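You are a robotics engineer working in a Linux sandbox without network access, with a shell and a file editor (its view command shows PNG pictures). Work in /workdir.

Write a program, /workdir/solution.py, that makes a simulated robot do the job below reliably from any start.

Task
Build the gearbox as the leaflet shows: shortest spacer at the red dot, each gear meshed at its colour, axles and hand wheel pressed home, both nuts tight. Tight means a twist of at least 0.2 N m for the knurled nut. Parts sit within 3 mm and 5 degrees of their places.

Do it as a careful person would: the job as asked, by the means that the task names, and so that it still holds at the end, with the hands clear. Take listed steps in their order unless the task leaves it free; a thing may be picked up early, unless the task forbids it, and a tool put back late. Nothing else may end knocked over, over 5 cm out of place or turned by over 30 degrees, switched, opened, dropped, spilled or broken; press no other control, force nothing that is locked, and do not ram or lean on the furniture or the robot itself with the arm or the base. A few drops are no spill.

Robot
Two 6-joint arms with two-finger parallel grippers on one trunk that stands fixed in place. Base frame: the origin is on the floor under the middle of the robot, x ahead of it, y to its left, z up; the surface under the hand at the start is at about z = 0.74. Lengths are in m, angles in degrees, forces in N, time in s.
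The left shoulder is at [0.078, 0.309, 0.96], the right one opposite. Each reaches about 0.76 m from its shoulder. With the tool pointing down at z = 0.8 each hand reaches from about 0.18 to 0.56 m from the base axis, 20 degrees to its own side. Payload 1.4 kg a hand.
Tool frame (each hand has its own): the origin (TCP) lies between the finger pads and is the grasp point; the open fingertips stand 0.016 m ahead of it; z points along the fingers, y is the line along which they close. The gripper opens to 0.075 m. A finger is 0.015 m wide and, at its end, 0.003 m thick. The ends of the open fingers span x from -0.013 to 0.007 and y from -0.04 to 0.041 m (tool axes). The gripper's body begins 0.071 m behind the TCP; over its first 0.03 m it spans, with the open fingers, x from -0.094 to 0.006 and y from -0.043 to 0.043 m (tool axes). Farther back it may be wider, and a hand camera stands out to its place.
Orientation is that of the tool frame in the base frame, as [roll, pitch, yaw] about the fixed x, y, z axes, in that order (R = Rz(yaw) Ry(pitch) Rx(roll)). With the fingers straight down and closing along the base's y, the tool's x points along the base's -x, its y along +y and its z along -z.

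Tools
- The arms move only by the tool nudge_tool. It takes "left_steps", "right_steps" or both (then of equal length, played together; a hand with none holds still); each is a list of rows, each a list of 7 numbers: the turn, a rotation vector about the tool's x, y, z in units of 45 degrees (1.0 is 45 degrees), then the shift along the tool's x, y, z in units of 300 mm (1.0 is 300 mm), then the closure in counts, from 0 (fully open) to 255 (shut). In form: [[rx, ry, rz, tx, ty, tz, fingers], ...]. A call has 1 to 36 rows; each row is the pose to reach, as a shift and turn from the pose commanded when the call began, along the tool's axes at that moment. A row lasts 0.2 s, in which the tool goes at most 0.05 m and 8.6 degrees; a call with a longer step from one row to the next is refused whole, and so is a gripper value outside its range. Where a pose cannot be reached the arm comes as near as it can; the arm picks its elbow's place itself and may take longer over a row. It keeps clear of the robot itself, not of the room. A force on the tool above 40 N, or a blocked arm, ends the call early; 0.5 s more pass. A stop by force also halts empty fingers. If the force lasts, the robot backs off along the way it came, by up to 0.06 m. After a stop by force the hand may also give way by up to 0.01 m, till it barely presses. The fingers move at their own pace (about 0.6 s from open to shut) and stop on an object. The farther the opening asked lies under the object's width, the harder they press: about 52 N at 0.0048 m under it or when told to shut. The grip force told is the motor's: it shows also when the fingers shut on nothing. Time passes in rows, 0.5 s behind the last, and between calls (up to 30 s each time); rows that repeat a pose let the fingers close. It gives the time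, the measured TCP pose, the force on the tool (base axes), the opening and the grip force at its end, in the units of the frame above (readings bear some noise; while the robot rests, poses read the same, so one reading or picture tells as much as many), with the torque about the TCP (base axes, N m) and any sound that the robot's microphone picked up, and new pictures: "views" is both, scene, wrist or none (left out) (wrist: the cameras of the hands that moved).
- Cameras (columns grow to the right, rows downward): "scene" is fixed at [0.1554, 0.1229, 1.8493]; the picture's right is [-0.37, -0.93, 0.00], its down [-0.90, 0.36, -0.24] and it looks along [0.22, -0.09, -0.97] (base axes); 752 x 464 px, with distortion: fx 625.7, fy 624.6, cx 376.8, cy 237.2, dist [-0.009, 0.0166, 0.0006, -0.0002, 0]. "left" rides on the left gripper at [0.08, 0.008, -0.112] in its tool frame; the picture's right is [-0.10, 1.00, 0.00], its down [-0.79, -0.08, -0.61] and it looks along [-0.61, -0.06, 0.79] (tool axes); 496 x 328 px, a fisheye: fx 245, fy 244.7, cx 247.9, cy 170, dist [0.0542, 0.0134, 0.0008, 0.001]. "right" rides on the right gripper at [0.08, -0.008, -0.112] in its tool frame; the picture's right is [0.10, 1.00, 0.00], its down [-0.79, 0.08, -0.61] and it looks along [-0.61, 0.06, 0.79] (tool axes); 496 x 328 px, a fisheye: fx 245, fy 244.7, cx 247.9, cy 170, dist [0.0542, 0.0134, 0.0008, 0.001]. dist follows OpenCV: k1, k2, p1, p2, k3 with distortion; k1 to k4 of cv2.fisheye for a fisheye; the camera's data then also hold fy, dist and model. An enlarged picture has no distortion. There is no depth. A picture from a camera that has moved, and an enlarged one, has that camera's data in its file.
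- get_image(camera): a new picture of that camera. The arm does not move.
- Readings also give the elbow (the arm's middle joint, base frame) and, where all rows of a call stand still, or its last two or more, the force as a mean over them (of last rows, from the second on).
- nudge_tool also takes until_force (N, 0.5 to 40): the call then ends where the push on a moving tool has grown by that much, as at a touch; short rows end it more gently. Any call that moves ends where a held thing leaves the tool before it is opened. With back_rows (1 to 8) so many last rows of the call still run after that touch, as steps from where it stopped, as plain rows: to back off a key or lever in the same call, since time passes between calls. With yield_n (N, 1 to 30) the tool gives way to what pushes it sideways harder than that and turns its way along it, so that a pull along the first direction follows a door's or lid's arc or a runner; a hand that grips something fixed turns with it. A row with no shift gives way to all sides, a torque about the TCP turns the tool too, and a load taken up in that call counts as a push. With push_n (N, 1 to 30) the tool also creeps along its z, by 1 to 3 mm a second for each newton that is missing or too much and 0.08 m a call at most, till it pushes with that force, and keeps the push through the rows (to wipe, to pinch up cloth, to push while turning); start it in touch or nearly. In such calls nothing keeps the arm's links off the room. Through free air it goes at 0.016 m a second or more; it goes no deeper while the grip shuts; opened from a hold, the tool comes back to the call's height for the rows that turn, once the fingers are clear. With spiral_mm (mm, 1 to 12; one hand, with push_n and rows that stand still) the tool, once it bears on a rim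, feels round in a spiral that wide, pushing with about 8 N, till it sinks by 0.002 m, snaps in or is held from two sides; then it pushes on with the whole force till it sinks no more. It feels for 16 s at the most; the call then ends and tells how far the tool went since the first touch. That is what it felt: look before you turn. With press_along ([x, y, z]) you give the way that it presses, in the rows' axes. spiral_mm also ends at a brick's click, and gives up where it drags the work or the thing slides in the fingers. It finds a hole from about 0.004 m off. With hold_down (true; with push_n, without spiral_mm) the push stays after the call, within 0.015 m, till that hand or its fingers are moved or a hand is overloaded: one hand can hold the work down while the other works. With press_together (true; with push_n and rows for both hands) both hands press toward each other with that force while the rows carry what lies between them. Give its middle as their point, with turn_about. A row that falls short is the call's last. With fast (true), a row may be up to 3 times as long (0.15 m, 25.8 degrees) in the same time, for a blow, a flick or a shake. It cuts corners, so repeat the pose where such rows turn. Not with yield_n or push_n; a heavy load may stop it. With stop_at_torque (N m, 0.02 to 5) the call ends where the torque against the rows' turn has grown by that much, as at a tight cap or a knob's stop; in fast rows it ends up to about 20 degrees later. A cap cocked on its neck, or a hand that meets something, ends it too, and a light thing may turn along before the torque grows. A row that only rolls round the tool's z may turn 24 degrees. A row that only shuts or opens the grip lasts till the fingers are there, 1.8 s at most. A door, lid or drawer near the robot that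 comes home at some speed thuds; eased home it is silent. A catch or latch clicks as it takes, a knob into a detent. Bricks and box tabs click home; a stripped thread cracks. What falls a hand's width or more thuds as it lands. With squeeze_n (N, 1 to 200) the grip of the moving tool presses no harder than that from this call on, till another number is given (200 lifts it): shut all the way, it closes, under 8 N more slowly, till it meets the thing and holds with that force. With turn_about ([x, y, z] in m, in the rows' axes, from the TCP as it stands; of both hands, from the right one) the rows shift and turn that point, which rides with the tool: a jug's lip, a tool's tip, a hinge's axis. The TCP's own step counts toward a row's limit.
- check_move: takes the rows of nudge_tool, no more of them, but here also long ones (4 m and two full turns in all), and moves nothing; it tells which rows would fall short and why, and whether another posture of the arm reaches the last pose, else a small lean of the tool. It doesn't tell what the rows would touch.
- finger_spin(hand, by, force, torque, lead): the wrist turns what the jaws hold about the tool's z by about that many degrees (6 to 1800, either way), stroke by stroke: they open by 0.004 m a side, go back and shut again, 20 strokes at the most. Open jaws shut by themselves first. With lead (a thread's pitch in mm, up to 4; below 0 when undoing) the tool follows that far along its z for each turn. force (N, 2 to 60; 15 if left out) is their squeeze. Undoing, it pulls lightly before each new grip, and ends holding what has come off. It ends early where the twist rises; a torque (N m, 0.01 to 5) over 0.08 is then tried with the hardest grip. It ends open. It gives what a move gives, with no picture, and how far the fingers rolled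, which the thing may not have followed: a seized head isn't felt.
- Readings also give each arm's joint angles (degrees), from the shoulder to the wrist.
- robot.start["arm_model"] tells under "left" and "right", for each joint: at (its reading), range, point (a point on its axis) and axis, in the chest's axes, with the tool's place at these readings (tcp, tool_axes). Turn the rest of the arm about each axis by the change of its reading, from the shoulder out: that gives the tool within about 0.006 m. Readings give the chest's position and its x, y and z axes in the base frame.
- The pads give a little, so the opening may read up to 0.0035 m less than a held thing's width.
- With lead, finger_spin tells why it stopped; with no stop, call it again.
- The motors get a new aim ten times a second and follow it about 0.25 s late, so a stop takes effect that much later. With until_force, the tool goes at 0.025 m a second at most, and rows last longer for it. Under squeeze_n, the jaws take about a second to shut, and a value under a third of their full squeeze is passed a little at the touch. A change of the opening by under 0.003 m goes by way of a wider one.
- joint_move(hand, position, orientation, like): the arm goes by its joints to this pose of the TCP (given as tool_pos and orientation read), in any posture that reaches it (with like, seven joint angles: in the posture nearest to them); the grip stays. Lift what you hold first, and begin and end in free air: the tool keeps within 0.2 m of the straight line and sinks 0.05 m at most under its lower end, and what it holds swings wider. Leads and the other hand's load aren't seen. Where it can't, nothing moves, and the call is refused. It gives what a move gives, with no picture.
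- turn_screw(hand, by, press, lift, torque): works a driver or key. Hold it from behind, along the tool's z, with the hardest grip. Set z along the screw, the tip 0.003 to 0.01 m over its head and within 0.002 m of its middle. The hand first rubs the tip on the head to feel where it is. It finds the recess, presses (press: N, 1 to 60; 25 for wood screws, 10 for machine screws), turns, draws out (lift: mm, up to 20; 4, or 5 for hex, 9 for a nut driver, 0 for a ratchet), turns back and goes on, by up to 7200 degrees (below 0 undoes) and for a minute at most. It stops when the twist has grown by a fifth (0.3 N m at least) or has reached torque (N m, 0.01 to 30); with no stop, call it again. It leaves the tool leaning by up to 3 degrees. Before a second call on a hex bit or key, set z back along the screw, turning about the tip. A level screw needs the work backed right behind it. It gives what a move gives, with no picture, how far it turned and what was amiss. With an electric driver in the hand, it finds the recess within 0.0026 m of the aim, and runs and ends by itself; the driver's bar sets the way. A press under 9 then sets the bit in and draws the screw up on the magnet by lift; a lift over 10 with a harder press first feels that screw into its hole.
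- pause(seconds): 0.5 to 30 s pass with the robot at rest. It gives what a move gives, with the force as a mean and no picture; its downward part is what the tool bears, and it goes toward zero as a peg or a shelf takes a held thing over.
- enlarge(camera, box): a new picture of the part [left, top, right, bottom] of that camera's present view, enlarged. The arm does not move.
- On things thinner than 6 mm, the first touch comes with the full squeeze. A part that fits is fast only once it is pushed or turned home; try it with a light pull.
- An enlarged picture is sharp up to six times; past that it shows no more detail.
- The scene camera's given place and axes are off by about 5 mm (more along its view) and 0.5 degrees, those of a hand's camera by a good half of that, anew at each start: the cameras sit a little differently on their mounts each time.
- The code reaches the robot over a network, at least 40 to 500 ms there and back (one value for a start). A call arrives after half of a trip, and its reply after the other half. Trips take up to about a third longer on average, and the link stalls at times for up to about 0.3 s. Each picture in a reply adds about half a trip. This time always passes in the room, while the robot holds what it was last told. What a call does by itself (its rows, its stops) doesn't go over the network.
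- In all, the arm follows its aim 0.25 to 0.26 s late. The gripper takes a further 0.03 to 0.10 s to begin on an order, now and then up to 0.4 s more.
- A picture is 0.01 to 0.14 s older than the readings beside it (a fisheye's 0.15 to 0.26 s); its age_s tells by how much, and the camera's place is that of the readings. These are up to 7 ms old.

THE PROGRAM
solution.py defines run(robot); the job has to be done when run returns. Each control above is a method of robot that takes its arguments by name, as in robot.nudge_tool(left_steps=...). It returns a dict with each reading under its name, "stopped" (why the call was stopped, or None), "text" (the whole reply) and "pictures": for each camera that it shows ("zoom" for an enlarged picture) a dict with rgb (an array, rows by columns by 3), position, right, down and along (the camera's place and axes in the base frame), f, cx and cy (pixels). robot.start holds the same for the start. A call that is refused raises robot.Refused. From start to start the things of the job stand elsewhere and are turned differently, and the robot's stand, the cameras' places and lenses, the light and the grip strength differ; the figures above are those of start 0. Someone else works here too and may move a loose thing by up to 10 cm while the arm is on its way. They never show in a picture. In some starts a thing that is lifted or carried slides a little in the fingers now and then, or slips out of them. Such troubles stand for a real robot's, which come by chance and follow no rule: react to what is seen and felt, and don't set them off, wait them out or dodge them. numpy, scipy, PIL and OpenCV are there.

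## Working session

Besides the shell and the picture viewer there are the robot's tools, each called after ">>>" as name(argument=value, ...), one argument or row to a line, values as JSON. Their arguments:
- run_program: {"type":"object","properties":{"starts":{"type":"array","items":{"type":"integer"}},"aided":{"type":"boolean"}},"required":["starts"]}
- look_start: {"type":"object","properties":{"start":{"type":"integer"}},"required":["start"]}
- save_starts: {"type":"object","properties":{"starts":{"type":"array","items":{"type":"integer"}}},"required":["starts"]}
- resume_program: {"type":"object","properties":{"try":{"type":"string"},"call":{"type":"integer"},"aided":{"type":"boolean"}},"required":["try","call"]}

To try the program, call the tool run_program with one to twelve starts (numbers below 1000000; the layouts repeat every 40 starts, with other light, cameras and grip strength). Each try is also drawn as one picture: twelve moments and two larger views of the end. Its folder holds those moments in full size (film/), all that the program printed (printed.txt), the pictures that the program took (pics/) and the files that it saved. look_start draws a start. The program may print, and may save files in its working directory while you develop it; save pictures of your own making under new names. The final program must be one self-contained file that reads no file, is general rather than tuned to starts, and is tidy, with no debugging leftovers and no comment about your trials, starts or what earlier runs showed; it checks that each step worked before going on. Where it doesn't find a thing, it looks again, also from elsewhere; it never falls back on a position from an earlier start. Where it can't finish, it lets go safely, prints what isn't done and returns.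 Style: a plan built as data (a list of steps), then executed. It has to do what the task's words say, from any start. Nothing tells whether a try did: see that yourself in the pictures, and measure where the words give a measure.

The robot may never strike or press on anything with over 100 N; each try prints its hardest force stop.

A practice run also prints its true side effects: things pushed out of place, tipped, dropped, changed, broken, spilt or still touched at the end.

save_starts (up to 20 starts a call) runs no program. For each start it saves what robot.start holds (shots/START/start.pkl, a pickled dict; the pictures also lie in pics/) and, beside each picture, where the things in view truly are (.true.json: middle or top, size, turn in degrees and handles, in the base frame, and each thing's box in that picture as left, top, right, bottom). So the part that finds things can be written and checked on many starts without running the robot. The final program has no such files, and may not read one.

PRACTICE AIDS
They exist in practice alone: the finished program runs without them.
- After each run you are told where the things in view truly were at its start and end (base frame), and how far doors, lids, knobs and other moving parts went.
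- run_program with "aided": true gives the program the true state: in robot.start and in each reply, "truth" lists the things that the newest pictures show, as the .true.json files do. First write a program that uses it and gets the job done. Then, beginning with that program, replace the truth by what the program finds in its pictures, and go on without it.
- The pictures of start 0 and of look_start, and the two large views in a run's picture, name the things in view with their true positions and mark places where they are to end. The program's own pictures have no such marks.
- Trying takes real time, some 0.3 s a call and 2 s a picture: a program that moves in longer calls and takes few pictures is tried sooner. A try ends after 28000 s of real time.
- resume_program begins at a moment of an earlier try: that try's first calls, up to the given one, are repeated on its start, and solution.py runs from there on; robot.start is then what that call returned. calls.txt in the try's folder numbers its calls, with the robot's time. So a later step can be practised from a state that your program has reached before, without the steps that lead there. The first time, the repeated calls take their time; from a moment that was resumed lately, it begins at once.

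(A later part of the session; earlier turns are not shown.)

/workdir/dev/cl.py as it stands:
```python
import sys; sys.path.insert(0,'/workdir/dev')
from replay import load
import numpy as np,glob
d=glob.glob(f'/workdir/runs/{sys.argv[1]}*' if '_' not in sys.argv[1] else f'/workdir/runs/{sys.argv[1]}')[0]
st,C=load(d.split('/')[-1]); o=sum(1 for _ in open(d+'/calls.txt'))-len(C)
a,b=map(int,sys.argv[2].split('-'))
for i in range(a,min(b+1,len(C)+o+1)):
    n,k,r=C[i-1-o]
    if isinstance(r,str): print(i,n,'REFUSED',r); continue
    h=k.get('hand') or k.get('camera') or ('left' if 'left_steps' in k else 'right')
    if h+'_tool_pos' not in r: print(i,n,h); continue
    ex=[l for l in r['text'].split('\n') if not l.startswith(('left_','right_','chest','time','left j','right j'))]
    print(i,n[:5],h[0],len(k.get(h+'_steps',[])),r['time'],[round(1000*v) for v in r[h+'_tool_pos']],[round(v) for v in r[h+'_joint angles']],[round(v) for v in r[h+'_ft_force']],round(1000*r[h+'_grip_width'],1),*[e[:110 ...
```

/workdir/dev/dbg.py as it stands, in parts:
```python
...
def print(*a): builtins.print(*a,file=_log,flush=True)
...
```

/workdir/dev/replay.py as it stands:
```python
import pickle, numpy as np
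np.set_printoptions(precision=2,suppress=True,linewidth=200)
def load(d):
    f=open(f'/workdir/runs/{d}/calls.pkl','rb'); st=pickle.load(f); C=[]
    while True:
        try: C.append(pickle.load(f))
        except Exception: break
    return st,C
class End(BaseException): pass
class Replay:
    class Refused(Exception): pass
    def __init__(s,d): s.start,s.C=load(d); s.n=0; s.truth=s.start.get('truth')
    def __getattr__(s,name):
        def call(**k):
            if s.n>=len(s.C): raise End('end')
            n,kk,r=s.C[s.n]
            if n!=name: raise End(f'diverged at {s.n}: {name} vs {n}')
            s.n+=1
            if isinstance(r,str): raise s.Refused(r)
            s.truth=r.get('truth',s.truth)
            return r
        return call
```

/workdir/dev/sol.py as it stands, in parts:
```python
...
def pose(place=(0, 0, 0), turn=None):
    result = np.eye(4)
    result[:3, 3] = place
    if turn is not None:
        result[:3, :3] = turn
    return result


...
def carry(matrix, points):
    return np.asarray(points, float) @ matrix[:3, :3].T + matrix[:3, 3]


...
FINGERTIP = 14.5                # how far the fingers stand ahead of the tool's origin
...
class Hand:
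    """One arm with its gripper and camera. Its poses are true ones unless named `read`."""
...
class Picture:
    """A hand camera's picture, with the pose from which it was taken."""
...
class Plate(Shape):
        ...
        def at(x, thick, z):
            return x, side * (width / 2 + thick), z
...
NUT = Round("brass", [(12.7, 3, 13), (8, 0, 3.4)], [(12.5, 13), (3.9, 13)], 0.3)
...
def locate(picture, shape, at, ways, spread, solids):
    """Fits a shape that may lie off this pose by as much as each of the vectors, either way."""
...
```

```bash
cd /workdir && export OMP_NUM_THREADS=1; python3 dev/cl.py 028_start7 97-107; python3 dev/tl.py 028_start7 nut | tail; cat runs/028_start7/printed.txt | tail -5; cat dev/tl.py
```

```text
97 get_image right
98 nudge r 9 157.8 [261, -429, 993] [-30, 1, 0, 100, 78, 87, -23] [0, 1, 0] 75.0
99 nudge r 36 184.0 [681, -230, 920] [10, 50, 0, 58, 30, 89, -68] [-6, -2, -1] 46.0
100 nudge r 16 187.9 [722, -91, 781] [21, 75, 0, 50, 4, 90, -80] [-1, 0, 2] 46.0
101 enlarge right
102 nudge r 1 189.1 [722, -92, 779] [21, 75, 0, 50, 4, 90, -80] [2, 0, 0] 0.0
103 nudge r 36 196.9 [678, -106, 780] [21, 63, 0, 75, -10, 90, -81] [4, 0, -2] 0.0
104 nudge r 1 197.7 [678, -106, 783] [21, 63, 0, 76, -10, 90, -81] [3, 1, -2] 0.0
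105 nudge r 32 205.3 [680, -98, 796] [20, 66, 0, 58, 8, 102, 20] [0, 0, 1] 46.3
106 enlarge right
107 get_image scene
import sys; sys.path.insert(0,'/workdir/dev')
from replay import load
st,C=load(sys.argv[1]); o=sum(1 for _ in open(f'/workdir/runs/{sys.argv[1]}/calls.txt'))-len(C); seen=set()
for i,(n,k,r) in enumerate(C):
    if isinstance(r,str): continue
    for t in r.get('truth',[]):
        if any(a in t['name'] for a in sys.argv[2:]):
            s=(t['name'],*[round(1000*v) for v in t['centre'][:2]+t['foot_top_z']],t['tilt'],t['yaw'])
            if s not in seen: seen.add(s); print(i+1+o,n,*s)
```

View /workdir/runs/028_start7/film.png

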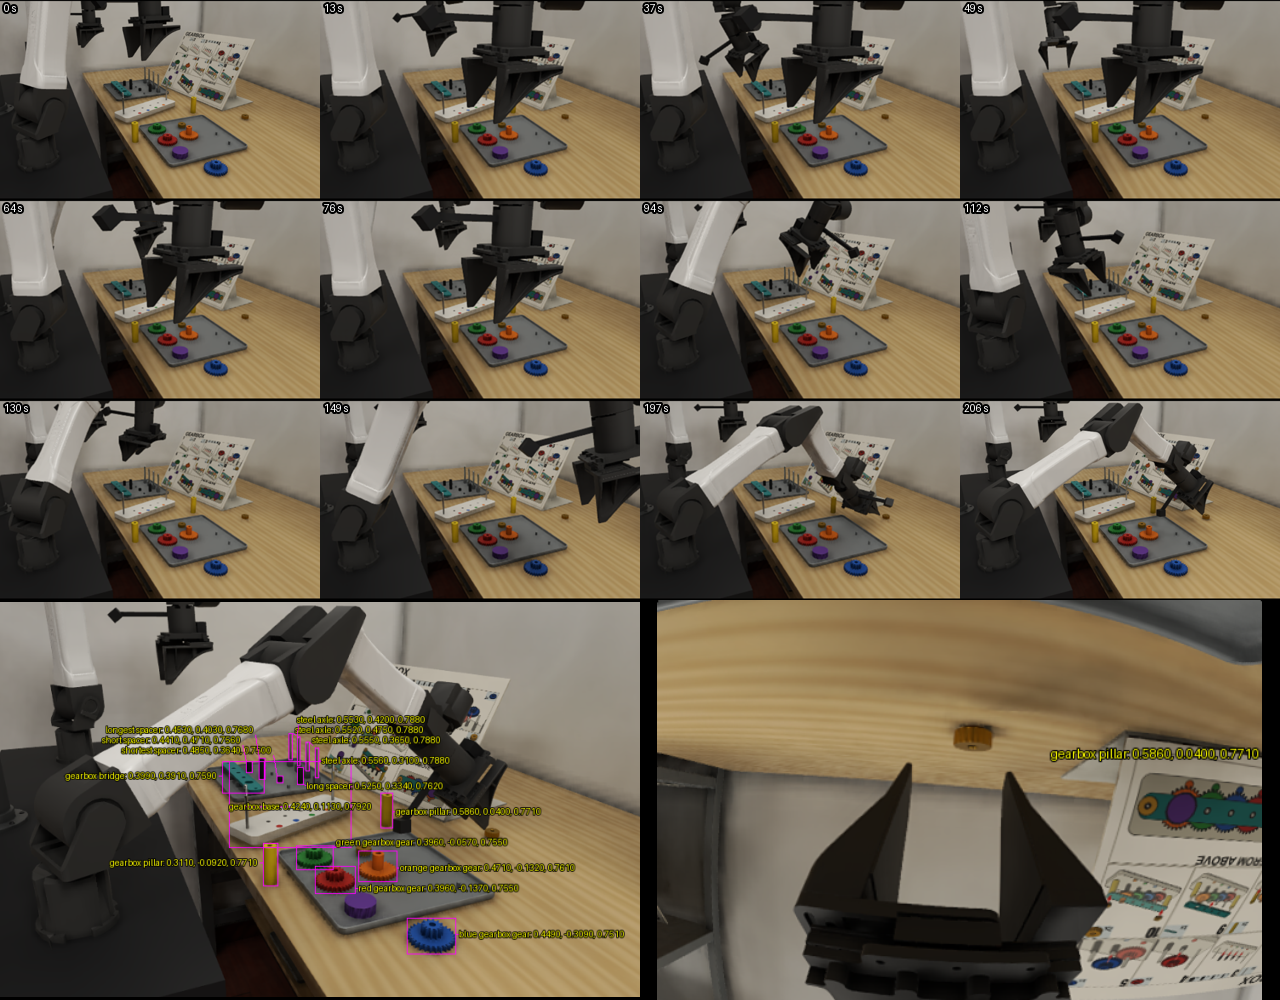

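```bash
cd /workdir && cat src/30_vision.py src/40_shapes.py src/45_parts.py
```

```text
# ---------------------------------------------------------------- pictures

# Hue, its half width (degrees) and the least saturation of each paint, with white made neutral.
PAINTS = {"red": (0, 11, 0.5), "orange": (21, 10, 0.6), "brass": (40, 11, 0.58),
          "yellow": (50, 10, 0.6), "green": (125, 30, 0.3), "teal": (183, 17, 0.35),
          "blue": (221, 19, 0.4), "purple": (275, 30, 0.3), "wood": (40, 10, 0.2)}


def camera_pose(data):
    axes = np.array([data["right"], data["down"], data["along"]], float).T
    return pose(1000 * np.array(data["position"]), rot(rotvec(axes)))


def lens_pixels(lens, points):
    """Pixels of points given in the camera's frame."""
    if lens.get("model") == "fisheye":
        off = np.hypot(points[..., 0], points[..., 1]) + 1e-9
        angle = np.arctan2(off, points[..., 2])
        scale = angle * np.polyval(np.r_[lens["dist"][::-1], 1], angle ** 2) / off
    else:
        scale = 1 / np.maximum(points[..., 2], 1e-3)
    return points[..., :2] * scale[..., None] * (lens["f"], lens.get("fy", lens["f"])) \
        + (lens["cx"], lens["cy"])


def sample(image, pixels):
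    """Values of an image at an (n, m, 2) array of pixels."""
    return cv2.remap(image, np.clip(pixels, -9, 9999).astype(np.float32), None, cv2.INTER_LINEAR,
                     borderMode=cv2.BORDER_REPLICATE)


def ramp(values, low, high):
    return np.clip((values - low) / (high - low), 0, 1)


def paint_key(rgb, paint):
    """An image that is about one higher on things of this paint than beside them."""
    rgb = rgb.astype(np.float32)
    if paint == "white":
        return 3 * np.log(rgb.min(2) + 10)
    if paint == "black":
        return -1.1 * np.log(rgb.max(2) + 8)
    hue, saturation, value = cv2.split(cv2.cvtColor(rgb, cv2.COLOR_RGB2HSV))
    if paint == "grey":
        return ramp(saturation, 0.3, 0.2)
    middle, half, least = PAINTS[paint]
    return ramp(np.abs(wrap(hue - middle, 360)), half + 2, half - 2) \
        * ramp(saturation, least - 0.06, least + 0.06) * ramp(value, 12, 24)


def hidden(eye, points, solids, beyond=-0.8):
    """Which points lie behind any of these (pose, solid) pairs."""
    result = np.zeros(len(points), bool)
    for at, solid in solids:
        back = inv(at)
        result |= solid.blocks(carry(back, eye), carry(back, points), beyond)
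    return result


class Picture:
    """A hand camera's picture, with the pose from which it was taken."""

    def __init__(self, data, hand):
        self.lens, self.hand, self.read, self.width = data, hand, hand.read, hand.width
        self.size = np.array(data["rgb"].shape[1::-1])
        self.place()

    @property
    @functools.lru_cache(maxsize=6)
    def rgb(self):
        return cv2.GaussianBlur(self.lens["rgb"].astype(np.float32), (0, 0), 0.7)

    def place(self):
        self.tool = true_tool(self.read, self.hand.foot, self.hand.error)
        self.camera = self.tool @ self.hand.mount
        self.eye = self.camera[:3, 3]

    def pixels(self, points):
        return lens_pixels(self.lens, carry(inv(self.camera), points))

    def pixel_size(self, point):
        return norm(point - self.eye) / self.lens["f"]

    def shows(self, points, solids=()):
        pixels = self.pixels(points)
        inside = ((pixels > 2) & (pixels < self.size - 3)).all(-1)
        return inside & ~hidden(self.eye, points, hand_solids(self.tool, self.width) + list(solids))

    @functools.lru_cache(maxsize=10)
    def key(self, paint):
        return paint_key(self.rgb / self.hand.white, paint)

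    def open_view(self):
        """A mask of the pixels that its own hand does not hide."""
        mask = np.ones(self.rgb.shape[:2], np.uint8)
        for at, solid in hand_solids(self.tool, self.width):
            corners = carry(at, solid.corners)
            between = (corners[:, None] + corners).reshape(-1, 3) / 2
            cv2.fillConvexPoly(mask, cv2.convexHull(self.pixels(between).astype(np.int32)), 0)
        return cv2.erode(mask, np.ones((7, 7)), borderValue=0)


# Points of edges, the way each edge runs, the way out of the thing, and whether it is its outline.
Edges = namedtuple("Edges", "points along outward outline")
Fit = namedtuple("Fit", "pose support information")


def best_fit(fits):
    return max(fits, key=lambda found: found.support)


def joined(pieces):
    return Edges(*(np.concatenate(column) for column in zip(*pieces)))


def chosen(edges, mask):
    return Edges(*(column[mask] for column in edges))


def line_edges(start, end, outward, step=2.0, outline=True):
    start, end = np.asarray(start, float), np.asarray(end, float)
    count = max(1, int(round(norm(end - start) / step)))
    points = start + (np.arange(count)[:, None] + 0.5) / count * (end - start)
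    return Edges(points, np.tile(unit(end - start), (count, 1)),
                 np.tile(unit(np.asarray(outward, float)), (count, 1)), np.full(count, outline))


def ring_edges(middle, radius, hole=False, outline=True, arc=(0, 2 * np.pi)):
    count = max(3, int((14 + 2 * radius) * (arc[1] - arc[0]) / (2 * np.pi)))
    out = radial(arc[0] + (np.arange(count) + 0.5) / count * (arc[1] - arc[0]))
    return Edges(middle + radius * out, np.cross(UP, out), -out if hole else out,
                 np.full(count, outline))


def plate_edges(length, width, corner, height, step=4.0):
    pieces, x, y = [], length / 2, width / 2
    for quarter, (i, j) in enumerate(((1, 1), (-1, 1), (-1, -1), (1, -1))):
        pieces.append(ring_edges((i * (x - corner), j * (y - corner), height), corner,
                                 arc=(quarter * np.pi / 2, (quarter + 1) * np.pi / 2)))
    for s in (-1, 1):
        pieces.append(line_edges((corner - x, s * y, height), (x - corner, s * y, height),
                                 (0, s, 0), step))
        pieces.append(line_edges((s * x, corner - y, height), (s * x, y - corner, height),
                                 (s, 0, 0), step))
    return joined(pieces)


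def edges_in_view(picture, shape, at, solids):
    """The shape's edges that the picture shows, their pixels, and their outward normals there."""
    edges = shape.edges(carry(inv(at), picture.eye))
    edges = chosen(edges, picture.shows(carry(at, edges.points), solids))
    pixels, ahead, outside = (picture.pixels(carry(at, edges.points + 0.05 * way))
                              for way in (0, edges.along, edges.outward))
    normals = unit((ahead - pixels)[:, ::-1] * (1, -1))
    normals *= np.where(((outside - pixels) * normals).sum(1) < 0, -1, 1)[:, None]
    return edges, pixels, normals


def edge_weights(normals):
    """Weights by which the ends of a long thing count nearly as much as its sides."""
    weights = np.exp(8 * (normals @ normals.T - 1)).sum(1) ** -0.8
    return weights / weights.mean()


def contrast(picture, paint, pixels, across):
    """How much each of the pixels looks like the outline of a thing of this paint, up to 1."""
    if paint != "steel":
        key = picture.key(paint)
        return np.clip(sample(key, pixels - across) - sample(key, pixels + across), -1, 1)
    inner, outer, before, after = (np.log(sample(picture.rgb, pixels + side * way) + 10)
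                                   for way in (across, across[:, ::-1] * (1, -1))
                                   for side in (-1, 1))
    return np.tanh(3 * norm(inner - outer)) - 0.7 * np.tanh(3 * norm(before - after))


def outline_scores(picture, shape, at, shifts, slack, solids=()):
    """How well the outline shows (up to 1) with the shape shifted by each of `shifts`, and how
    many of its points are in view. An edge counts if it lies within `slack` of its place."""
    edges, _, normals = edges_in_view(picture, shape, at, solids)
    keep = np.flatnonzero(edges.outline)
    if len(keep) < 6:
        return np.zeros(len(shifts)), 0
    some = keep[np.linspace(0, len(keep) - 1, min(len(keep), 90)).astype(int)]
    points, weights = carry(at, edges.points[some]), edge_weights(normals[some]) / len(some)
    across = max(1.3, slack / picture.pixel_size(at[:3, 3])) * normals[some]
    scores = [contrast(picture, shape.paint, picture.pixels(points + batch), across) @ weights
              for batch in np.array_split(shifts[:, None], 1 + len(shifts) // 500)]
    return np.concatenate(scores), len(keep)


def shift_scores(pictures, shape, at, shifts, slack, solids=()):
    total = []
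    for cue in shape.cues:
        scores, counts = zip(*(outline_scores(p, cue, at, shifts, slack, solids) for p in pictures))
        if sum(counts):
            total.append(np.average(scores, 0, counts))
    return np.mean(total, 0) if total else np.zeros(len(shifts))


def best_shift(pictures, shape, at, shifts, slack, solids=()):
    """The shifted pose whose outline shows best over all pictures, and its score."""
    scores = shift_scores(pictures, shape, at, shifts, slack, solids)
    return pose(shifts[scores.argmax()]) @ at, scores.max()


def find_edges(picture, shape, edges, pixels, normals, reach):
    """How far out along its normal each edge is seen (pixels), and whether it is seen at all."""
    steps = span(reach + 1.5, 0.5)
    places = pixels[:, None] + steps[:, None] * normals[:, None]
    colours = sample(picture.rgb, places)
    change = norm(colours[:, 4:] - colours[:, :-4])
    strength = change / (colours[:, 2:-2].max(2) + 25)
    if shape.paint != "steel":
        key = sample(picture.key(shape.paint), places[:, :-4] - 1.5 * normals[:, None]) \
            - sample(picture.key(shape.paint), places[:, 4:] + 1.5 * normals[:, None])
        strength *= np.where(edges.outline[:, None], ramp(key, 0, 0.3), 1)
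    peak = (change[:, 1:-1] >= change[:, :-2]) & (change[:, 1:-1] > change[:, 2:])
    merit = peak * np.tanh(strength[:, 1:-1] / 0.25) * (1 - 0.4 * (steps[3:-3] / reach) ** 2)
    row, best = np.arange(len(pixels)), merit.argmax(1) + 1
    before, here, after = (change[row, best + i] for i in (-1, 0, 1))
    between = np.clip(0.5 * (before - after) / np.minimum(before - 2 * here + after, -1e-6), -1, 1)
    return steps[2:-2][best] + 0.5 * between, peak[row, best - 1] & (strength[row, best] > 0.07)


def fit(pictures, shape, at, spread, reaches, solids=(), start=None, trust=1.0):
    """Fits the shape's pose to its edges, beginning at `start`. `spread` says how far from `at` it
    may lie, along and about its own axes, and `reaches` how far edges are sought in each round.
    The support is the share of the edges in view that were found."""
    size = 6 + 2 * len(pictures)
    weak = np.r_[spread, [0.3 if len(pictures) > 1 else 1e-4] * (size - 6)]
    prior = np.diag(1 / np.maximum(weak, 1e-6) ** 2)
    state = np.zeros(size)
    if start is not None:
        state[:6] = untwist(inv(at) @ start)
    for reach in reaches:
        now, columns, total = at @ twist(state[:6]), [], 0
        for i, picture in enumerate(pictures):
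            edges, pixels, normals = edges_in_view(picture, shape, now, solids)
            if len(pixels) < 4:
                continue
            grain, own = picture.pixel_size(now[:3, 3]), slice(6 + 2 * i, 8 + 2 * i)
            width = max(2.0, reach / grain)
            miss, seen = find_edges(picture, shape, edges, pixels + state[own] / grain, normals, width)
            row = np.zeros((len(pixels), size))
            row[:, own] = normals / grain
            for j, nudge in enumerate(1e-4 * np.eye(6)):
                moved = picture.pixels(carry(at @ twist(state[:6] + nudge), edges.points))
                row[:, j] = ((moved - pixels) * normals).sum(1) / 1e-4
            columns.append((row[seen], miss[seen], np.full(seen.sum(), width / 4),
                            edge_weights(normals)[seen]))
            total += len(pixels)
        if total < 10:
            return Fit(at, 0.0, np.zeros((6, 6)))
        rows, misses, grains, shares = (np.concatenate(column) for column in zip(*columns))
        change = np.zeros(size)
        for soft in (4, 2, 1.5, 1, 1, 1):
            weights = trust / ((soft * grains) ** 2 + (misses - rows @ change) ** 2)
            information = rows.T @ (weights[:, None] * rows)
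            change = np.linalg.solve(information + prior, rows.T @ (weights * misses) - prior @ state)
        state += change
    support = shares[np.abs(misses - rows @ change) < 2 * grains].sum() / total
    return Fit(at @ twist(state[:6]), support, information[:6, :6])


# ---------------------------------------------------------------- shapes

class Shape:
    """A rigid thing: its paint, its convex pieces, and the edges that it shows to an eye."""

    def __init__(self, paint, solids, edges=None):
        self.paint, self.solids, self.fixed_edges = paint, solids, edges
        self.corners = np.vstack([solid.corners for solid in solids])
        self.height = self.corners[:, 2].max()
        self.cues = [self]              # the outlines by which it is sought

    def all_edges(self, eye):
        return self.fixed_edges

    def edges(self, eye):
        edges = self.all_edges(eye)
        own = [(np.eye(4), solid) for solid in self.solids]
        return chosen(edges, ~hidden(eye, edges.points + 0.1 * edges.outward, own))


class Round(Shape):
    """A stack of drums (radius, foot, top) on one axis, with circles (radius, height) on top."""

    def __init__(self, paint, drums, circles=(), chamfer=0.0):
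        self.drums = [(radius, foot + chamfer, top - chamfer) for radius, foot, top in drums]
        super().__init__(paint, [Solid(np.vstack([drum(*d).corners, drum(r - chamfer, *z).corners]))
                                 for d, (r, *z) in zip(self.drums, drums)])
        self.circles, self.radius = circles, max(d[0] for d in drums)

    def all_edges(self, eye):
        pieces = [ring_edges(height * UP, radius, outline=False) for radius, height in self.circles]
        facing = np.arctan2(eye[1], eye[0])
        for radius, foot, top in self.drums:
            half = np.arccos(min(1.0, radius / np.hypot(eye[0], eye[1])))
            near, far = (facing - half, facing + half), (facing + half, facing - half + 2 * np.pi)
            for level, open_face in ((top, eye[2] > top), (foot, eye[2] < foot)):
                if open_face:
                    pieces.append(ring_edges(level * UP, radius, arc=far))
                if half > 0:
                    pieces.append(ring_edges(level * UP, radius, outline=not open_face, arc=near))
            for out in radial(near) if half > 0 else ():
                pieces.append(line_edges(radius * out + foot * UP, radius * out + top * UP, out))
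        edges = joined(pieces)
        own = [(np.eye(4), solid) for solid in self.solids]
        backed = hidden(eye, edges.points + 0.6 * edges.outward, own, beyond=200)
        return edges._replace(outline=edges.outline & ~backed)


class Rod(Round):
    """A rod or tube with chamfered ends. It is sought by its cap as much as by its sides, and by
    their contrast rather than by a colour."""

    def __init__(self, radius, length, chamfer, *bore):
        circles = [(each, length) for each in (radius - chamfer, *bore)]
        super().__init__("steel", [(radius, 0, length)], circles, chamfer)
        self.cues = [self, Shape("steel", self.solids, joined(
            [ring_edges(z * UP, r) for r, z in circles + [(radius, length - chamfer)]]))]


def spacer(length):
    return Round("black", [(7, 0, length)], [(6.5, length), (4.9, length)], 0.5)


Teeth = namedtuple("Teeth", "count root top")
WHEEL_TEETH = Teeth(28, 25.4, 8.0)
PINION_TEETH = Teeth(12, 9.4, 22.0)
TOOTH = 4.2                     # a tooth's length


def tooth_edges(teeth):
    """The rim of a toothed wheel's upper face; one tooth points along x."""
    pieces, pitch, half = [], 2 * np.pi / teeth.count, 1.3 / teeth.root
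    for angle in pitch * np.arange(teeth.count):
        pieces.append(ring_edges(teeth.top * UP, teeth.root, outline=False,
                                 arc=(angle + half, angle + pitch - half)))
    return joined(pieces)


class Gear(Shape):
    """A toothed wheel that carries a pinion or a plain hub."""

    def __init__(self, paint, hub=None):
        self.teeth = [WHEEL_TEETH] if hub else [WHEEL_TEETH, PINION_TEETH]
        self.hub = hub
        rims = [tooth_edges(teeth) for teeth in self.teeth]
        if not hub:
            rims.append(ring_edges(PINION_TEETH.top * UP, 4.3, hole=True, outline=False))

        def drums(tooth):
            return [(WHEEL_TEETH.root + tooth, 0, WHEEL_TEETH.top),
                    (hub.radius, WHEEL_TEETH.top, hub.height) if hub else
                    (PINION_TEETH.root + tooth, WHEEL_TEETH.top, PINION_TEETH.top)]
        super().__init__(paint, [drum(*d) for d in drums(TOOTH)], joined(rims))
        self.cues = [Round(paint, drums(0.7 * TOOTH))]
        self.radius = WHEEL_TEETH.root + TOOTH

    def all_edges(self, eye):
        if not self.hub:
            return self.fixed_edges
        edges = joined([self.fixed_edges, self.hub.all_edges(eye)])
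        return edges._replace(outline=edges.outline & False)

    def phased(self, picture, at, solids=()):
        """The pose turned about its axis so that the teeth lie as the picture shows them."""
        turns, colours = np.arange(0, 90, 0.25) * DEG, np.log(picture.rgb + 10)
        merit = np.zeros(len(turns))
        solids = list(solids) + [(at, solid) for solid in self.solids]
        angles = np.arange(0, 360, 1.0) * DEG
        for teeth in self.teeth:
            face, ring = (carry(at, (teeth.root + out) * radial(angles) + (teeth.top + 0.05) * UP)
                          for out in (-1.5, 1.6))
            seen = picture.shows(ring, solids) & picture.shows(face, solids)
            if seen.sum() < 40:
                continue
            face, ring = sample(colours, picture.pixels(np.array([face[seen], ring[seen]])))
            flat = np.exp(-norm(face - ring) / 0.25)
            wave = ((flat - flat.mean()) * np.exp(1j * teeth.count * angles[seen])).mean()
            merit += (wave * np.exp(-1j * teeth.count * turns)).real
        return at @ upright(0, 0, 0, wrap(turns[merit.argmax()], np.pi / 2))


class Plate(Shape):
    """The base plate. A side that shows as a narrow band gives its edge `depth` under the top."""

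    def __init__(self, depth):
        self.depth, self.rim = depth, plate_edges(250, 80, 12.3, 0)
        self.marks = joined([ring_edges((x, y, 0), radius, hole=True)
                             for y, radius in ((-31, 5.95), (0, 4)) for x in AXLE_X])
        solids = [block((-123, 123), (-38, 38), (-PLATE, -0.1))]
        solids += [drum(3, 0, STUD_TOP, x) for x in STUD_X]
        super().__init__("white", solids, joined([self.rim, self.marks]))

    def all_edges(self, eye):
        facing = (unit(eye - self.rim.points) * self.rim.outward).sum(1, keepdims=True)
        lowered = self.rim.points - self.depth * UP * ((facing > 0) & (facing < 0.3))
        return joined([self.rim._replace(points=lowered), self.marks])


def finger_edges(width):
    pieces = []
    for side in (-1, 1):
        def at(x, thick, z):
            return x, side * (width / 2 + thick), z
        pieces += [line_edges(at(5.7, 3.0, 12), at(5.7, 7.9, -14.5), (0, side, 0)),
                   line_edges(at(5.7, 7.9, -14.5), at(5.7, 18.7, -40), (0, side, 0)),
                   line_edges(at(-6.9, 0, 12), at(-19.4, 0, -1.5), (0, -side, 0)),
                   line_edges(at(-19.4, 0.05, -1.5), at(-47.4, 2.05, -32), (0, -side, 0)),
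                   line_edges(at(5.7, 0.4, 13.7), at(5.7, 2.2, 13.7), UP, 0.4)]
    return joined(pieces)


BASE = Plate(0)
BASE_LOOKS = (BASE, Plate(16.2))        # which of the two stands out depends on the light
BASE_RIM = Shape("white", BASE.solids[:1], BASE.rim)
AXLE = Rod(4, 88, 1.5)
HUB = Round("orange", [(9, 7.5, 34)], [(8.5, 34), (4.8, 34)], 0.5)
HUB_ROD = Rod(9, 26.5, 0.5, 4.8)
PILLAR = Round("yellow", [(10, 0, 62)], [(9.5, 62), (3.9, 62)], 0.5)
NUT = Round("brass", [(12.7, 3, 13), (8, 0, 3.4)], [(12.5, 13), (3.9, 13)], 0.3)
HAND_WHEEL = Round("purple", [(21.55, 0, 15.5)])
BRIDGE_HOLES = joined([ring_edges((x, 0, 6), radius, hole=True, outline=False)
                       for x, radius in zip(STUD_X + AXLE_X, (3.8, 3.8, 4.8, 4.8, 4.8, 10))])
BRIDGE = Shape("teal", [block((-117, 117), (-16.8, 16.8), (0, 5.9))],
               joined([plate_edges(236, 34, 5, 6), BRIDGE_HOLES]))
BRIDGE.cues.append(Shape("steel", BRIDGE.solids, BRIDGE_HOLES._replace(outline=~BRIDGE_HOLES.outline)))
SOCKETS = grid((81,), (-87.5, -32.5, 22.5, 77.5), (TRAY - TABLE,))
TRAY_RIM = Shape("grey", [block((-125, 125), (-125, 125), (0, TRAY - TABLE))]
                 + [block(*sides[::order], (0, 9)) for order in (-1, 1) for sides in
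                    (((-125, -120), (-125, 125)), ((120, 125), (-125, 125)))],
                 plate_edges(250, 250, 10, 6, 8))
AXLE_RACK = [block((x - 7, x + 7), (y - 7, y + 7), (0, 26)) for x, y, _ in SOCKETS] \
    + [block((6, 12), (y - 3, y + 3), (0, 12)) for _, y, _ in SOCKETS] \
    + [block(xs, (y - 5, y + 5), (0, top)) for y in (-35, 25)
       for xs, top in (((-97, -51), 15.5), ((-97, -92), 21), ((-56, -51), 21))]
GEAR_RACK = [block((82, 88), (y - 3, y + 3), (0, 18)) for y in (-85, -20)]
LEAFLET = Shape("grey", [block((0.4 * z, 180), (-212, 212), (0, z + 20)) for z in range(0, 280, 20)],
                joined([line_edges((0, -210, 2), (0, 210, 2), (-1, 0, 0), 8)]
                       + [line_edges((0, y, 2), (40, y, 102), (0, y, 0), 5) for y in (-212, 212)]))


# ---------------------------------------------------------------- the parts and the plan

# A kind of part: how many there are, its width in the fingers, and how far above its foot the
# fingertips end when they hold it.
Kind = namedtuple("Kind", "shape count width tips")
KINDS = {
    "axle": Kind(AXLE, 4, 8, 60),
    "12 mm spacer": Kind(spacer(12), 1, 14, 3),
    "24 mm spacer": Kind(spacer(24), 1, 14, 11),
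    "36 mm spacer": Kind(spacer(36), 1, 14, 20),
    "48 mm spacer": Kind(spacer(48), 1, 14, 30),
    "red gear": Kind(Gear("red"), 1, 26.3, 10),
    "blue gear": Kind(Gear("blue"), 1, 26.3, 10),
    "green gear": Kind(Gear("green"), 1, 26.3, 10),
    "orange gear": Kind(Gear("orange", hub=HUB), 1, 18, 16),
    "pillar": Kind(PILLAR, 2, 20, 38),
    "bridge": Kind(BRIDGE, 1, 34, -7),
    "nut": Kind(NUT, 2, 26, 3),
    "hand wheel": Kind(HAND_WHEEL, 1, 44, 3),
}


class Part:
    def __init__(self, name, at):
        self.name, self.kind, self.shape = name, KINDS[name], KINDS[name].shape
        self.pose = at                  # where it was last seen
        self.rest = at                  # where it last stood loose
        self.seat = None                # once it is mounted, its pose on the base plate


# A step: the part, its place along the plate, the heights of its foot over the plate where it
# first meets what it goes onto and where it ends, and how it is brought home.
Step = namedtuple("Step", "part x entry level action")
PLAN = [Step("axle", x, 0, AXLE_TOP - AXLE.height, "press") for x in AXLE_X] + [
    Step("12 mm spacer", AXLE_X[0], AXLE_TOP, 0, "slide"),
    Step("24 mm spacer", AXLE_X[1], AXLE_TOP, 0, "slide"),
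    Step("36 mm spacer", AXLE_X[2], AXLE_TOP, 0, "slide"),
    Step("48 mm spacer", AXLE_X[3], AXLE_TOP, 0, "slide"),
    Step("red gear", AXLE_X[0], AXLE_TOP, 12, "slide"),
    Step("blue gear", AXLE_X[1], AXLE_TOP, 24, "mesh"),
    Step("green gear", AXLE_X[2], AXLE_TOP, 36, "mesh"),
    Step("orange gear", AXLE_X[3], AXLE_TOP, 48, "mesh"),
    Step("pillar", STUD_X[0], STUD_TOP, 0, "slide"),
    Step("pillar", STUD_X[1], STUD_TOP, 0, "slide"),
    Step("bridge", 0, STUD_TOP, 62, "slide"),
    Step("nut", STUD_X[0], STUD_TOP, 68, "screw"),
    Step("nut", STUD_X[1], STUD_TOP, 68, "screw"),
    Step("hand wheel", AXLE_X[3], HUB_TOP, 72, "press"),
]
```

```bash
cd /workdir && cat dev/dbg.py dev/rec.py dev/x_full.py dev/ck.py dev/build.py; sed -n 1,30p dev/t_loc.py
```

```text
import sys; sys.path.insert(0,'/workdir/dev')
import viz, builtins, traceback
from PIL import Image as _I
_n=[0]; _log=open('log.txt','w')
def print(*a): builtins.print(*a,file=_log,flush=True)
def SN(shape): return next((k for k,v in KINDS.items() if v.shape is shape),None) or next((k for k,v in globals().items() if v is shape),'?')
def show(p,shape,f,solids):
    im=viz.overlay(globals(),p,[(shape,f.pose,solids)],25,gain=1.4); im=cv2.resize(im,(500,500),interpolation=cv2.INTER_AREA)
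    cv2.putText(im,f'{_n[0]} c{p.hand.robot.n} {f.support:.2f}',(3,22),0,.8,(255,0,255),2); _I.fromarray(im).save(f'v{_n[0]:03d}.jpg',quality=88); _n[0]+=1
def P6(m): t=untwist(m); return np.r_[t[:3],t[3:]/DEG]
def F(v): return '['+' '.join('%.1f'%x for x in np.ravel(v))+']'
_loc=open('locate.pkl','wb'); _locate=locate
def locate(p,shape,at,ways,spread,solids):
    f=_locate(p,shape,at,ways,spread,solids); who=sys._getframe(1).f_code.co_name.replace('<genexpr>','see_loose')
    near=[(a,s.corners) for a,s in solids if norm(a[:2,3]-at[:2,3])<200]
    pickle.dump((_n[0],who,p.hand.robot.n,p.hand.name,p.hand.error,p.hand.white,p.read,p.width,SN(shape),at,ways,spread,near,f.pose,f.support),_loc); _loc.flush()
    print(f'   v{_n[0]} {who} {SN(shape)} {f.support:.2f}',F(f.pose[:3,3]-at[:3,3]),F(rotvec(f.pose@inv(at))/DEG)); show(p,shape,f,solids); return f
_fit=fit; _last=[]
def fit(pictures,shape,at,spread,reaches,solids=(),*a,**k):
    f=_fit(pictures,shape,at,spread,reaches,solids,*a,**k)
    if shape in BASE_LOOKS: _last.append((f,pictures[0],shape,at,spread,solids))
    return f
def _logged(fn,who):
    def g(hand,bench):
        _last.clear()
        try: fn(hand,bench)
        finally:
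            f,p,shape,at,spread,solids=max(_last,key=lambda l:l[0].support); near=[(a,s.corners) for a,s in solids if norm(a[:2,3]-at[:2,3])<200]
            pickle.dump((_n[0],who,p.hand.robot.n,p.hand.name,p.hand.error,p.hand.white,p.read,p.width,'BASE',at,None,spread,near,f.pose,f.support),_loc)
            print(f'   v{_n[0]} {who} {f.support:.2f}',F(f.pose[:3,3]-at[:3,3]),F(rotvec(f.pose@inv(at))/DEG),len(_last)); show(p,shape,f,solids)
    return g
see_base=_logged(see_base,'base'); follow_base=_logged(follow_base,'follow_base')
def TR(robot,name,near):
    c=[t for t in robot.truth or [] if name in t['name']]
    if not c: return None
    t=min(c,key=lambda t:norm(1000*np.array(t['centre'][:2])-near[:2,3])); return 'T'+str([round(1000*v) for v in t['centre'][:2]+t['foot_top_z']]+[t['tilt'],t['yaw']])
def extra(r): return [l for l in r['text'].split('\n') if not l.startswith(('left_','right_','chest','time','left j','right j'))]
NM={'12 mm spacer':'shortest spacer','24 mm spacer':'short spacer','36 mm spacer':'long spacer','48 mm spacer':'longest spacer'}
def TP(robot,part): return TR(robot,NM.get(part.name,part.name.replace(' gear',' gearbox gear')),part.pose)
def OFF(s): return F(rot(-s.hand.bearing(s.seat[:3,3])*UP)@s.seat[:3,:3]@s.offset[:3,3])+(F(rotvec(s.offset)/DEG) if s.part.shape is BRIDGE else '')
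_go=Mounting.go
def go(s,*h,**k):
    try: _go(s,*h,**k)
    finally: print(f'  c{s.hand.robot.n} go',F(h),'off',OFF(s),'F',F(s.hand.force),s.hand.reply['stopped'] or '',*extra(s.hand.reply))
Mounting.go=go

def _consts():
    G=globals(); d={k:v for k,v in G.items() if isinstance(v,(type,Shape)) and not k.startswith('_')}
    for k,v in KINDS.items(): d['K'+k]=v; d['S'+k]=v.shape
    return d
def checkpoint(job,robot,i):
    ids={id(v):k for k,v in _consts().items()}; ids[id(robot)]='robot'
    class P(pickle.Pickler):
        def persistent_id(s,o): return ids.get(id(o))
    with open(f'ck{i}.pkl','wb') as f: P(f).dump((job,robot.n))
def restore(d,i,robot):
    C=_consts(); C['robot']=robot
    class U(pickle.Unpickler):
        def persistent_load(s,k): return C[k]
    job,robot.n=U(open(f'/workdir/runs/{d}/ck{i}.pkl','rb')).load(); return job
_tt=Screwing.turn_to
def tt(s,*a,**k):
    r=_tt(s,*a,**k); h=s.hand
    if 'stop_at_torque' in k: print(f'  c{h.robot.n} stroke {h.name} %.0f yaw %.0f'%(s.lean/DEG,(s.yaw-s.middle)/DEG),'w %.1f'%h.width,'off',F(h.tool[:3,3]-s.hold(s.yaw)[:3,3]),'F',F(h.force),'M',h.reply[h.name+'_moment'][2],*[e[:50] for e in extra(h.reply)])
    return r
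Screwing.turn_to=tt
_pick=pick
def pick(r,b):
    print(f' c{r.hand.robot.n} pick',r.part.name,F(r.part.pose[:2,3]),r.hand.name,'cost %.1f lean %.0f yaws %.0f %.0f drop %d high %d'%(r.cost,r.lean/DEG,r.pick_yaw/DEG,r.place_yaw/DEG,r.drop,r.high)); _pick(r,b); print('  width %.1f'%r.hand.width)
_carry_out=Job.carry_out
def carry_out(job,step):
    robot=job.hands[0].robot; i=PLAN.index(step); checkpoint(job,robot,i)
    print(f'== step {i} call {robot.n} t {max(h.reply["time"] for h in job.hands)} real {time.time()-_t0:.0f}',step.part)
    _carry_out(job,step); print(' RESULT',TP(robot,job.bench.mounted(step)),'base',TR(robot,'base',job.bench.base))
Job.carry_out=carry_out; _t0=time.time()
_enter=Mounting.enter
def enter(s):
    r=_enter(s); print('  TAP',r,'aside',F(s.aside[:2]),'sway',F(s.sway[:2]),'h %.1f'%(s.height-s.entry)); return r
Mounting.enter=enter
_weed=Calibration.weed
def weed(s):
    print('weed',F([norm(m.miss(s.state)) for m in s.measurements])); _weed(s)
Calibration.weed=weed
import pickle, time
class Recorder:
    def __init__(s,robot):
        s.robot=robot; s.start=robot.start; s.Refused=robot.Refused; s.f=open('calls.pkl','wb'); s.n=0; s.truth=robot.start.get('truth')
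        pickle.dump(robot.start,s.f)
    def __getattr__(s,name):
        def call(**k):
            s.n+=1
            try: r=getattr(s.robot,name)(**k)
            except s.Refused as e:
                pickle.dump((name,k,str(e)),s.f); s.f.flush(); raise
            pickle.dump((name,k,r),s.f); s.f.flush(); s.truth=r.get('truth',s.truth); return r
        return call
_run=run
def run(robot):
    robot=Recorder(robot)
    try: _run(robot)
    except Exception: print(traceback.format_exc())
    robot.get_image(camera='scene'); print('END',robot.n,round(time.time()-_t0))
import sys,pickle; sys.path.insert(0,'/workdir/dev')
import sol
from sol import *
np.set_printoptions(precision=1,suppress=True,linewidth=200); cv2.setNumThreads(1)
def restore(d,i):
    C={k:v for k,v in vars(sol).items()}
    for k,v in KINDS.items(): C['K'+k]=v; C['S'+k]=v.shape
    C['robot']=None
    class U(pickle.Unpickler):
        def persistent_load(s,k): return C[k]
    return U(open(f'/workdir/runs/{d}/ck{i}.pkl','rb')).load()[0]
import glob,sys
src=''.join(open(f).read() for f in sorted(glob.glob('/workdir/src/*.py'))).rstrip('\n')+'\n'
open('/workdir/dev/sol.py','w').write(src)
if len(sys.argv)>1:
    if sys.argv[1]=='final': open('/workdir/solution.py','w').write(src)
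    else: open('/workdir/solution.py','w').write(src+'\n\n'+''.join(open('/workdir/dev/'+f).read() for f in sys.argv[1:]))
from cases import *
from collections import defaultdict
R=defaultdict(list); ims=[]
for c in cases(sys.argv[1],lambda w,n:w==sys.argv[2] and (len(sys.argv)<4 or n in sys.argv[3:])):
    p,sh,at=c['p'],c['shape'],c['at']
    if c['who']=='see_loose':
        reach=c['spread'][0]; f=locate(p,sh,at,np.diag([reach,reach,2]),c['spread'],solids(c))
    elif c['who']=='see_seated':
        f=locate(p,sh,at,[14*UP,2*p.tool[:3,1]],(1,1,9,.015,.015,0),solids(c))
    else: f=locate(p,sh,at,c['ways'],c['spread'],solids(c))
    d=f.pose[:3,3]-at[:3,3]; R[c['name']].append((c['sup'],f.support,d[2],c['pose'][2,3]-at[2,3]))
    if f.support<.6 or (c['who']=='see_seated' and abs(d[2])>1.2):
        print(c['id'],c['name'],'%.2f -> %.2f'%(c['sup'],f.support),F(d)); im=cv2.resize(ov(c,at=f.pose),(380,380),interpolation=cv2.INTER_AREA); cv2.putText(im,f"{c['id'][4:]} {f.support:.2f}",(3,20),0,.6,(255,0,255),2)
        if c['sup']>.19: ims.append(im)
for k in sorted(R): a=np.array(R[k]); a=a[a[:,1]>.3]; print(k,len(a),'sup %.2f -> %.2f'%tuple(a[:,:2].mean(0)),'z %.2f sd %.2f (was %.2f)'%(a[:,2].mean(),a[:,2].std(),a[:,3].std()))
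if ims: viz.grid(ims[:15],5,'/tmp/%s.png'%sys.argv[2])
```

```bash
cd /workdir && export OMP_NUM_THREADS=1; cat dev/cases.py dev/mkcases.py | head -60; cat > /tmp/t1.py <<'E'
import sys,pickle; sys.path.insert(0,'/workdir/dev')
from sol import *
from replay import load
np.set_printoptions(precision=1,suppress=True)
for run in ('028_start7','028_start47'):
    st,C=load(run); f=open(f'/workdir/runs/{run}/locate.pkl','rb')
    class R: start=st
    h=Hand(R,'right')
    while True:
        try: n,who,c,hn,err,white,read,width,name,at,ways,spread,near,fp,sup=pickle.load(f)
        except EOFError: break
        h.error,h.white,h.read,h.width=err,white,read,width
        p=Picture(C[c-1][2]['pictures']['zoom'],h)
        if n==0: first=fp
        r=locate(p,NUT,first,np.diag([20,20,2]),(20,20,1,.004,.004,0),[])
        print(run,n,at[:3,3],r.pose[:3,3],r.support,'tip',carry(p.tool,(0,0,FINGERTIP)))
E
python3 /tmp/t1.py
```

```text
import sys,pickle,glob; sys.path.insert(0,'/workdir/dev')
import sol
from sol import *
import viz
np.set_printoptions(precision=2,suppress=True,linewidth=200); cv2.setNumThreads(1)
def cases(run,keep=lambda who,name:True):
    for f in sorted(glob.glob(f'/workdir/state/cases_{run}.pkl')):
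        st,L=pickle.load(open(f,'rb'))
        class R: start=st
        for first,best,lens,truth in L:
            n,who,c,hn,err,white,read,width,sn,at,ways,spread,near,_,_=first
            if not keep(who,sn): continue
            h=Hand(R,hn); h.error,h.white,h.read,h.width=err,white,read,width; h.read_mount=inv(read)@camera_pose(lens); h.robot=h.reply=None
            yield dict(id=f.split('cases_')[1][:-4].replace('start','')+':%d'%best[0],n=best[0],who=who,p=Picture(lens,h),name=sn,shape=KINDS[sn].shape if sn in KINDS else getattr(sol,sn,None),at=at,ways=ways,spread=spread,near=near,pose=best[-2],sup=best[-1],truth=truth)
def solids(c):
    if 'solids' not in c: c['solids']=[(a,Solid(s)) for a,s in c['near']]
    return c['solids']
def F(v): return '['+' '.join('%.1f'%x for x in np.ravel(v))+']'
def ov(c,shape=None,at=None,gain=1.3,crop=30): return viz.overlay(vars(sol),c['p'],[(shape or c['shape'],c['pose'] if at is None else at,solids(c))],crop,gain=gain)
import sys,pickle,os; sys.path.insert(0,'/workdir/dev')
from replay import load
for d in sys.argv[1:]:
    st,C=load(d); o=sum(1 for _ in open(f'/workdir/runs/{d}/calls.txt'))-len(C); f=open(f'/workdir/runs/{d}/locate.pkl','rb'); out={}
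    while True:
        try: r=pickle.load(f)
        except EOFError: break
        c=r[2]
        if c not in out: lens=C[c-1-o][2]['pictures']; out[c]=[r,r,lens.get('zoom') or lens[r[3]],C[c-1-o][2].get('truth')]
        elif r[-1]>out[c][1][-1]: out[c][1]=r
    pickle.dump((st,list(out.values())),open(f'/workdir/state/cases_{d}.pkl','wb'))
028_start7 0 [725.  -91.5 740. ] [726.7 -89.9 739.2] 0.8331819242383273 tip [727.7 -89.2 768.5]
028_start7 1 [ 679.  -104.9  740. ] [729.3 -93.6 739.5] 0.7840382749505482 tip [ 683.1 -103.3  780.1]
028_start47 0 [725. -90. 740.] [727.8 -89.4 740.6] 0.7761575035884993 tip [727.6 -88.1 768.1]
028_start47 1 [ 680.2 -104.4  740. ] [731.1 -90.7 740.8] 0.78429605464514 tip [ 682.8 -103.9  778.3]
```

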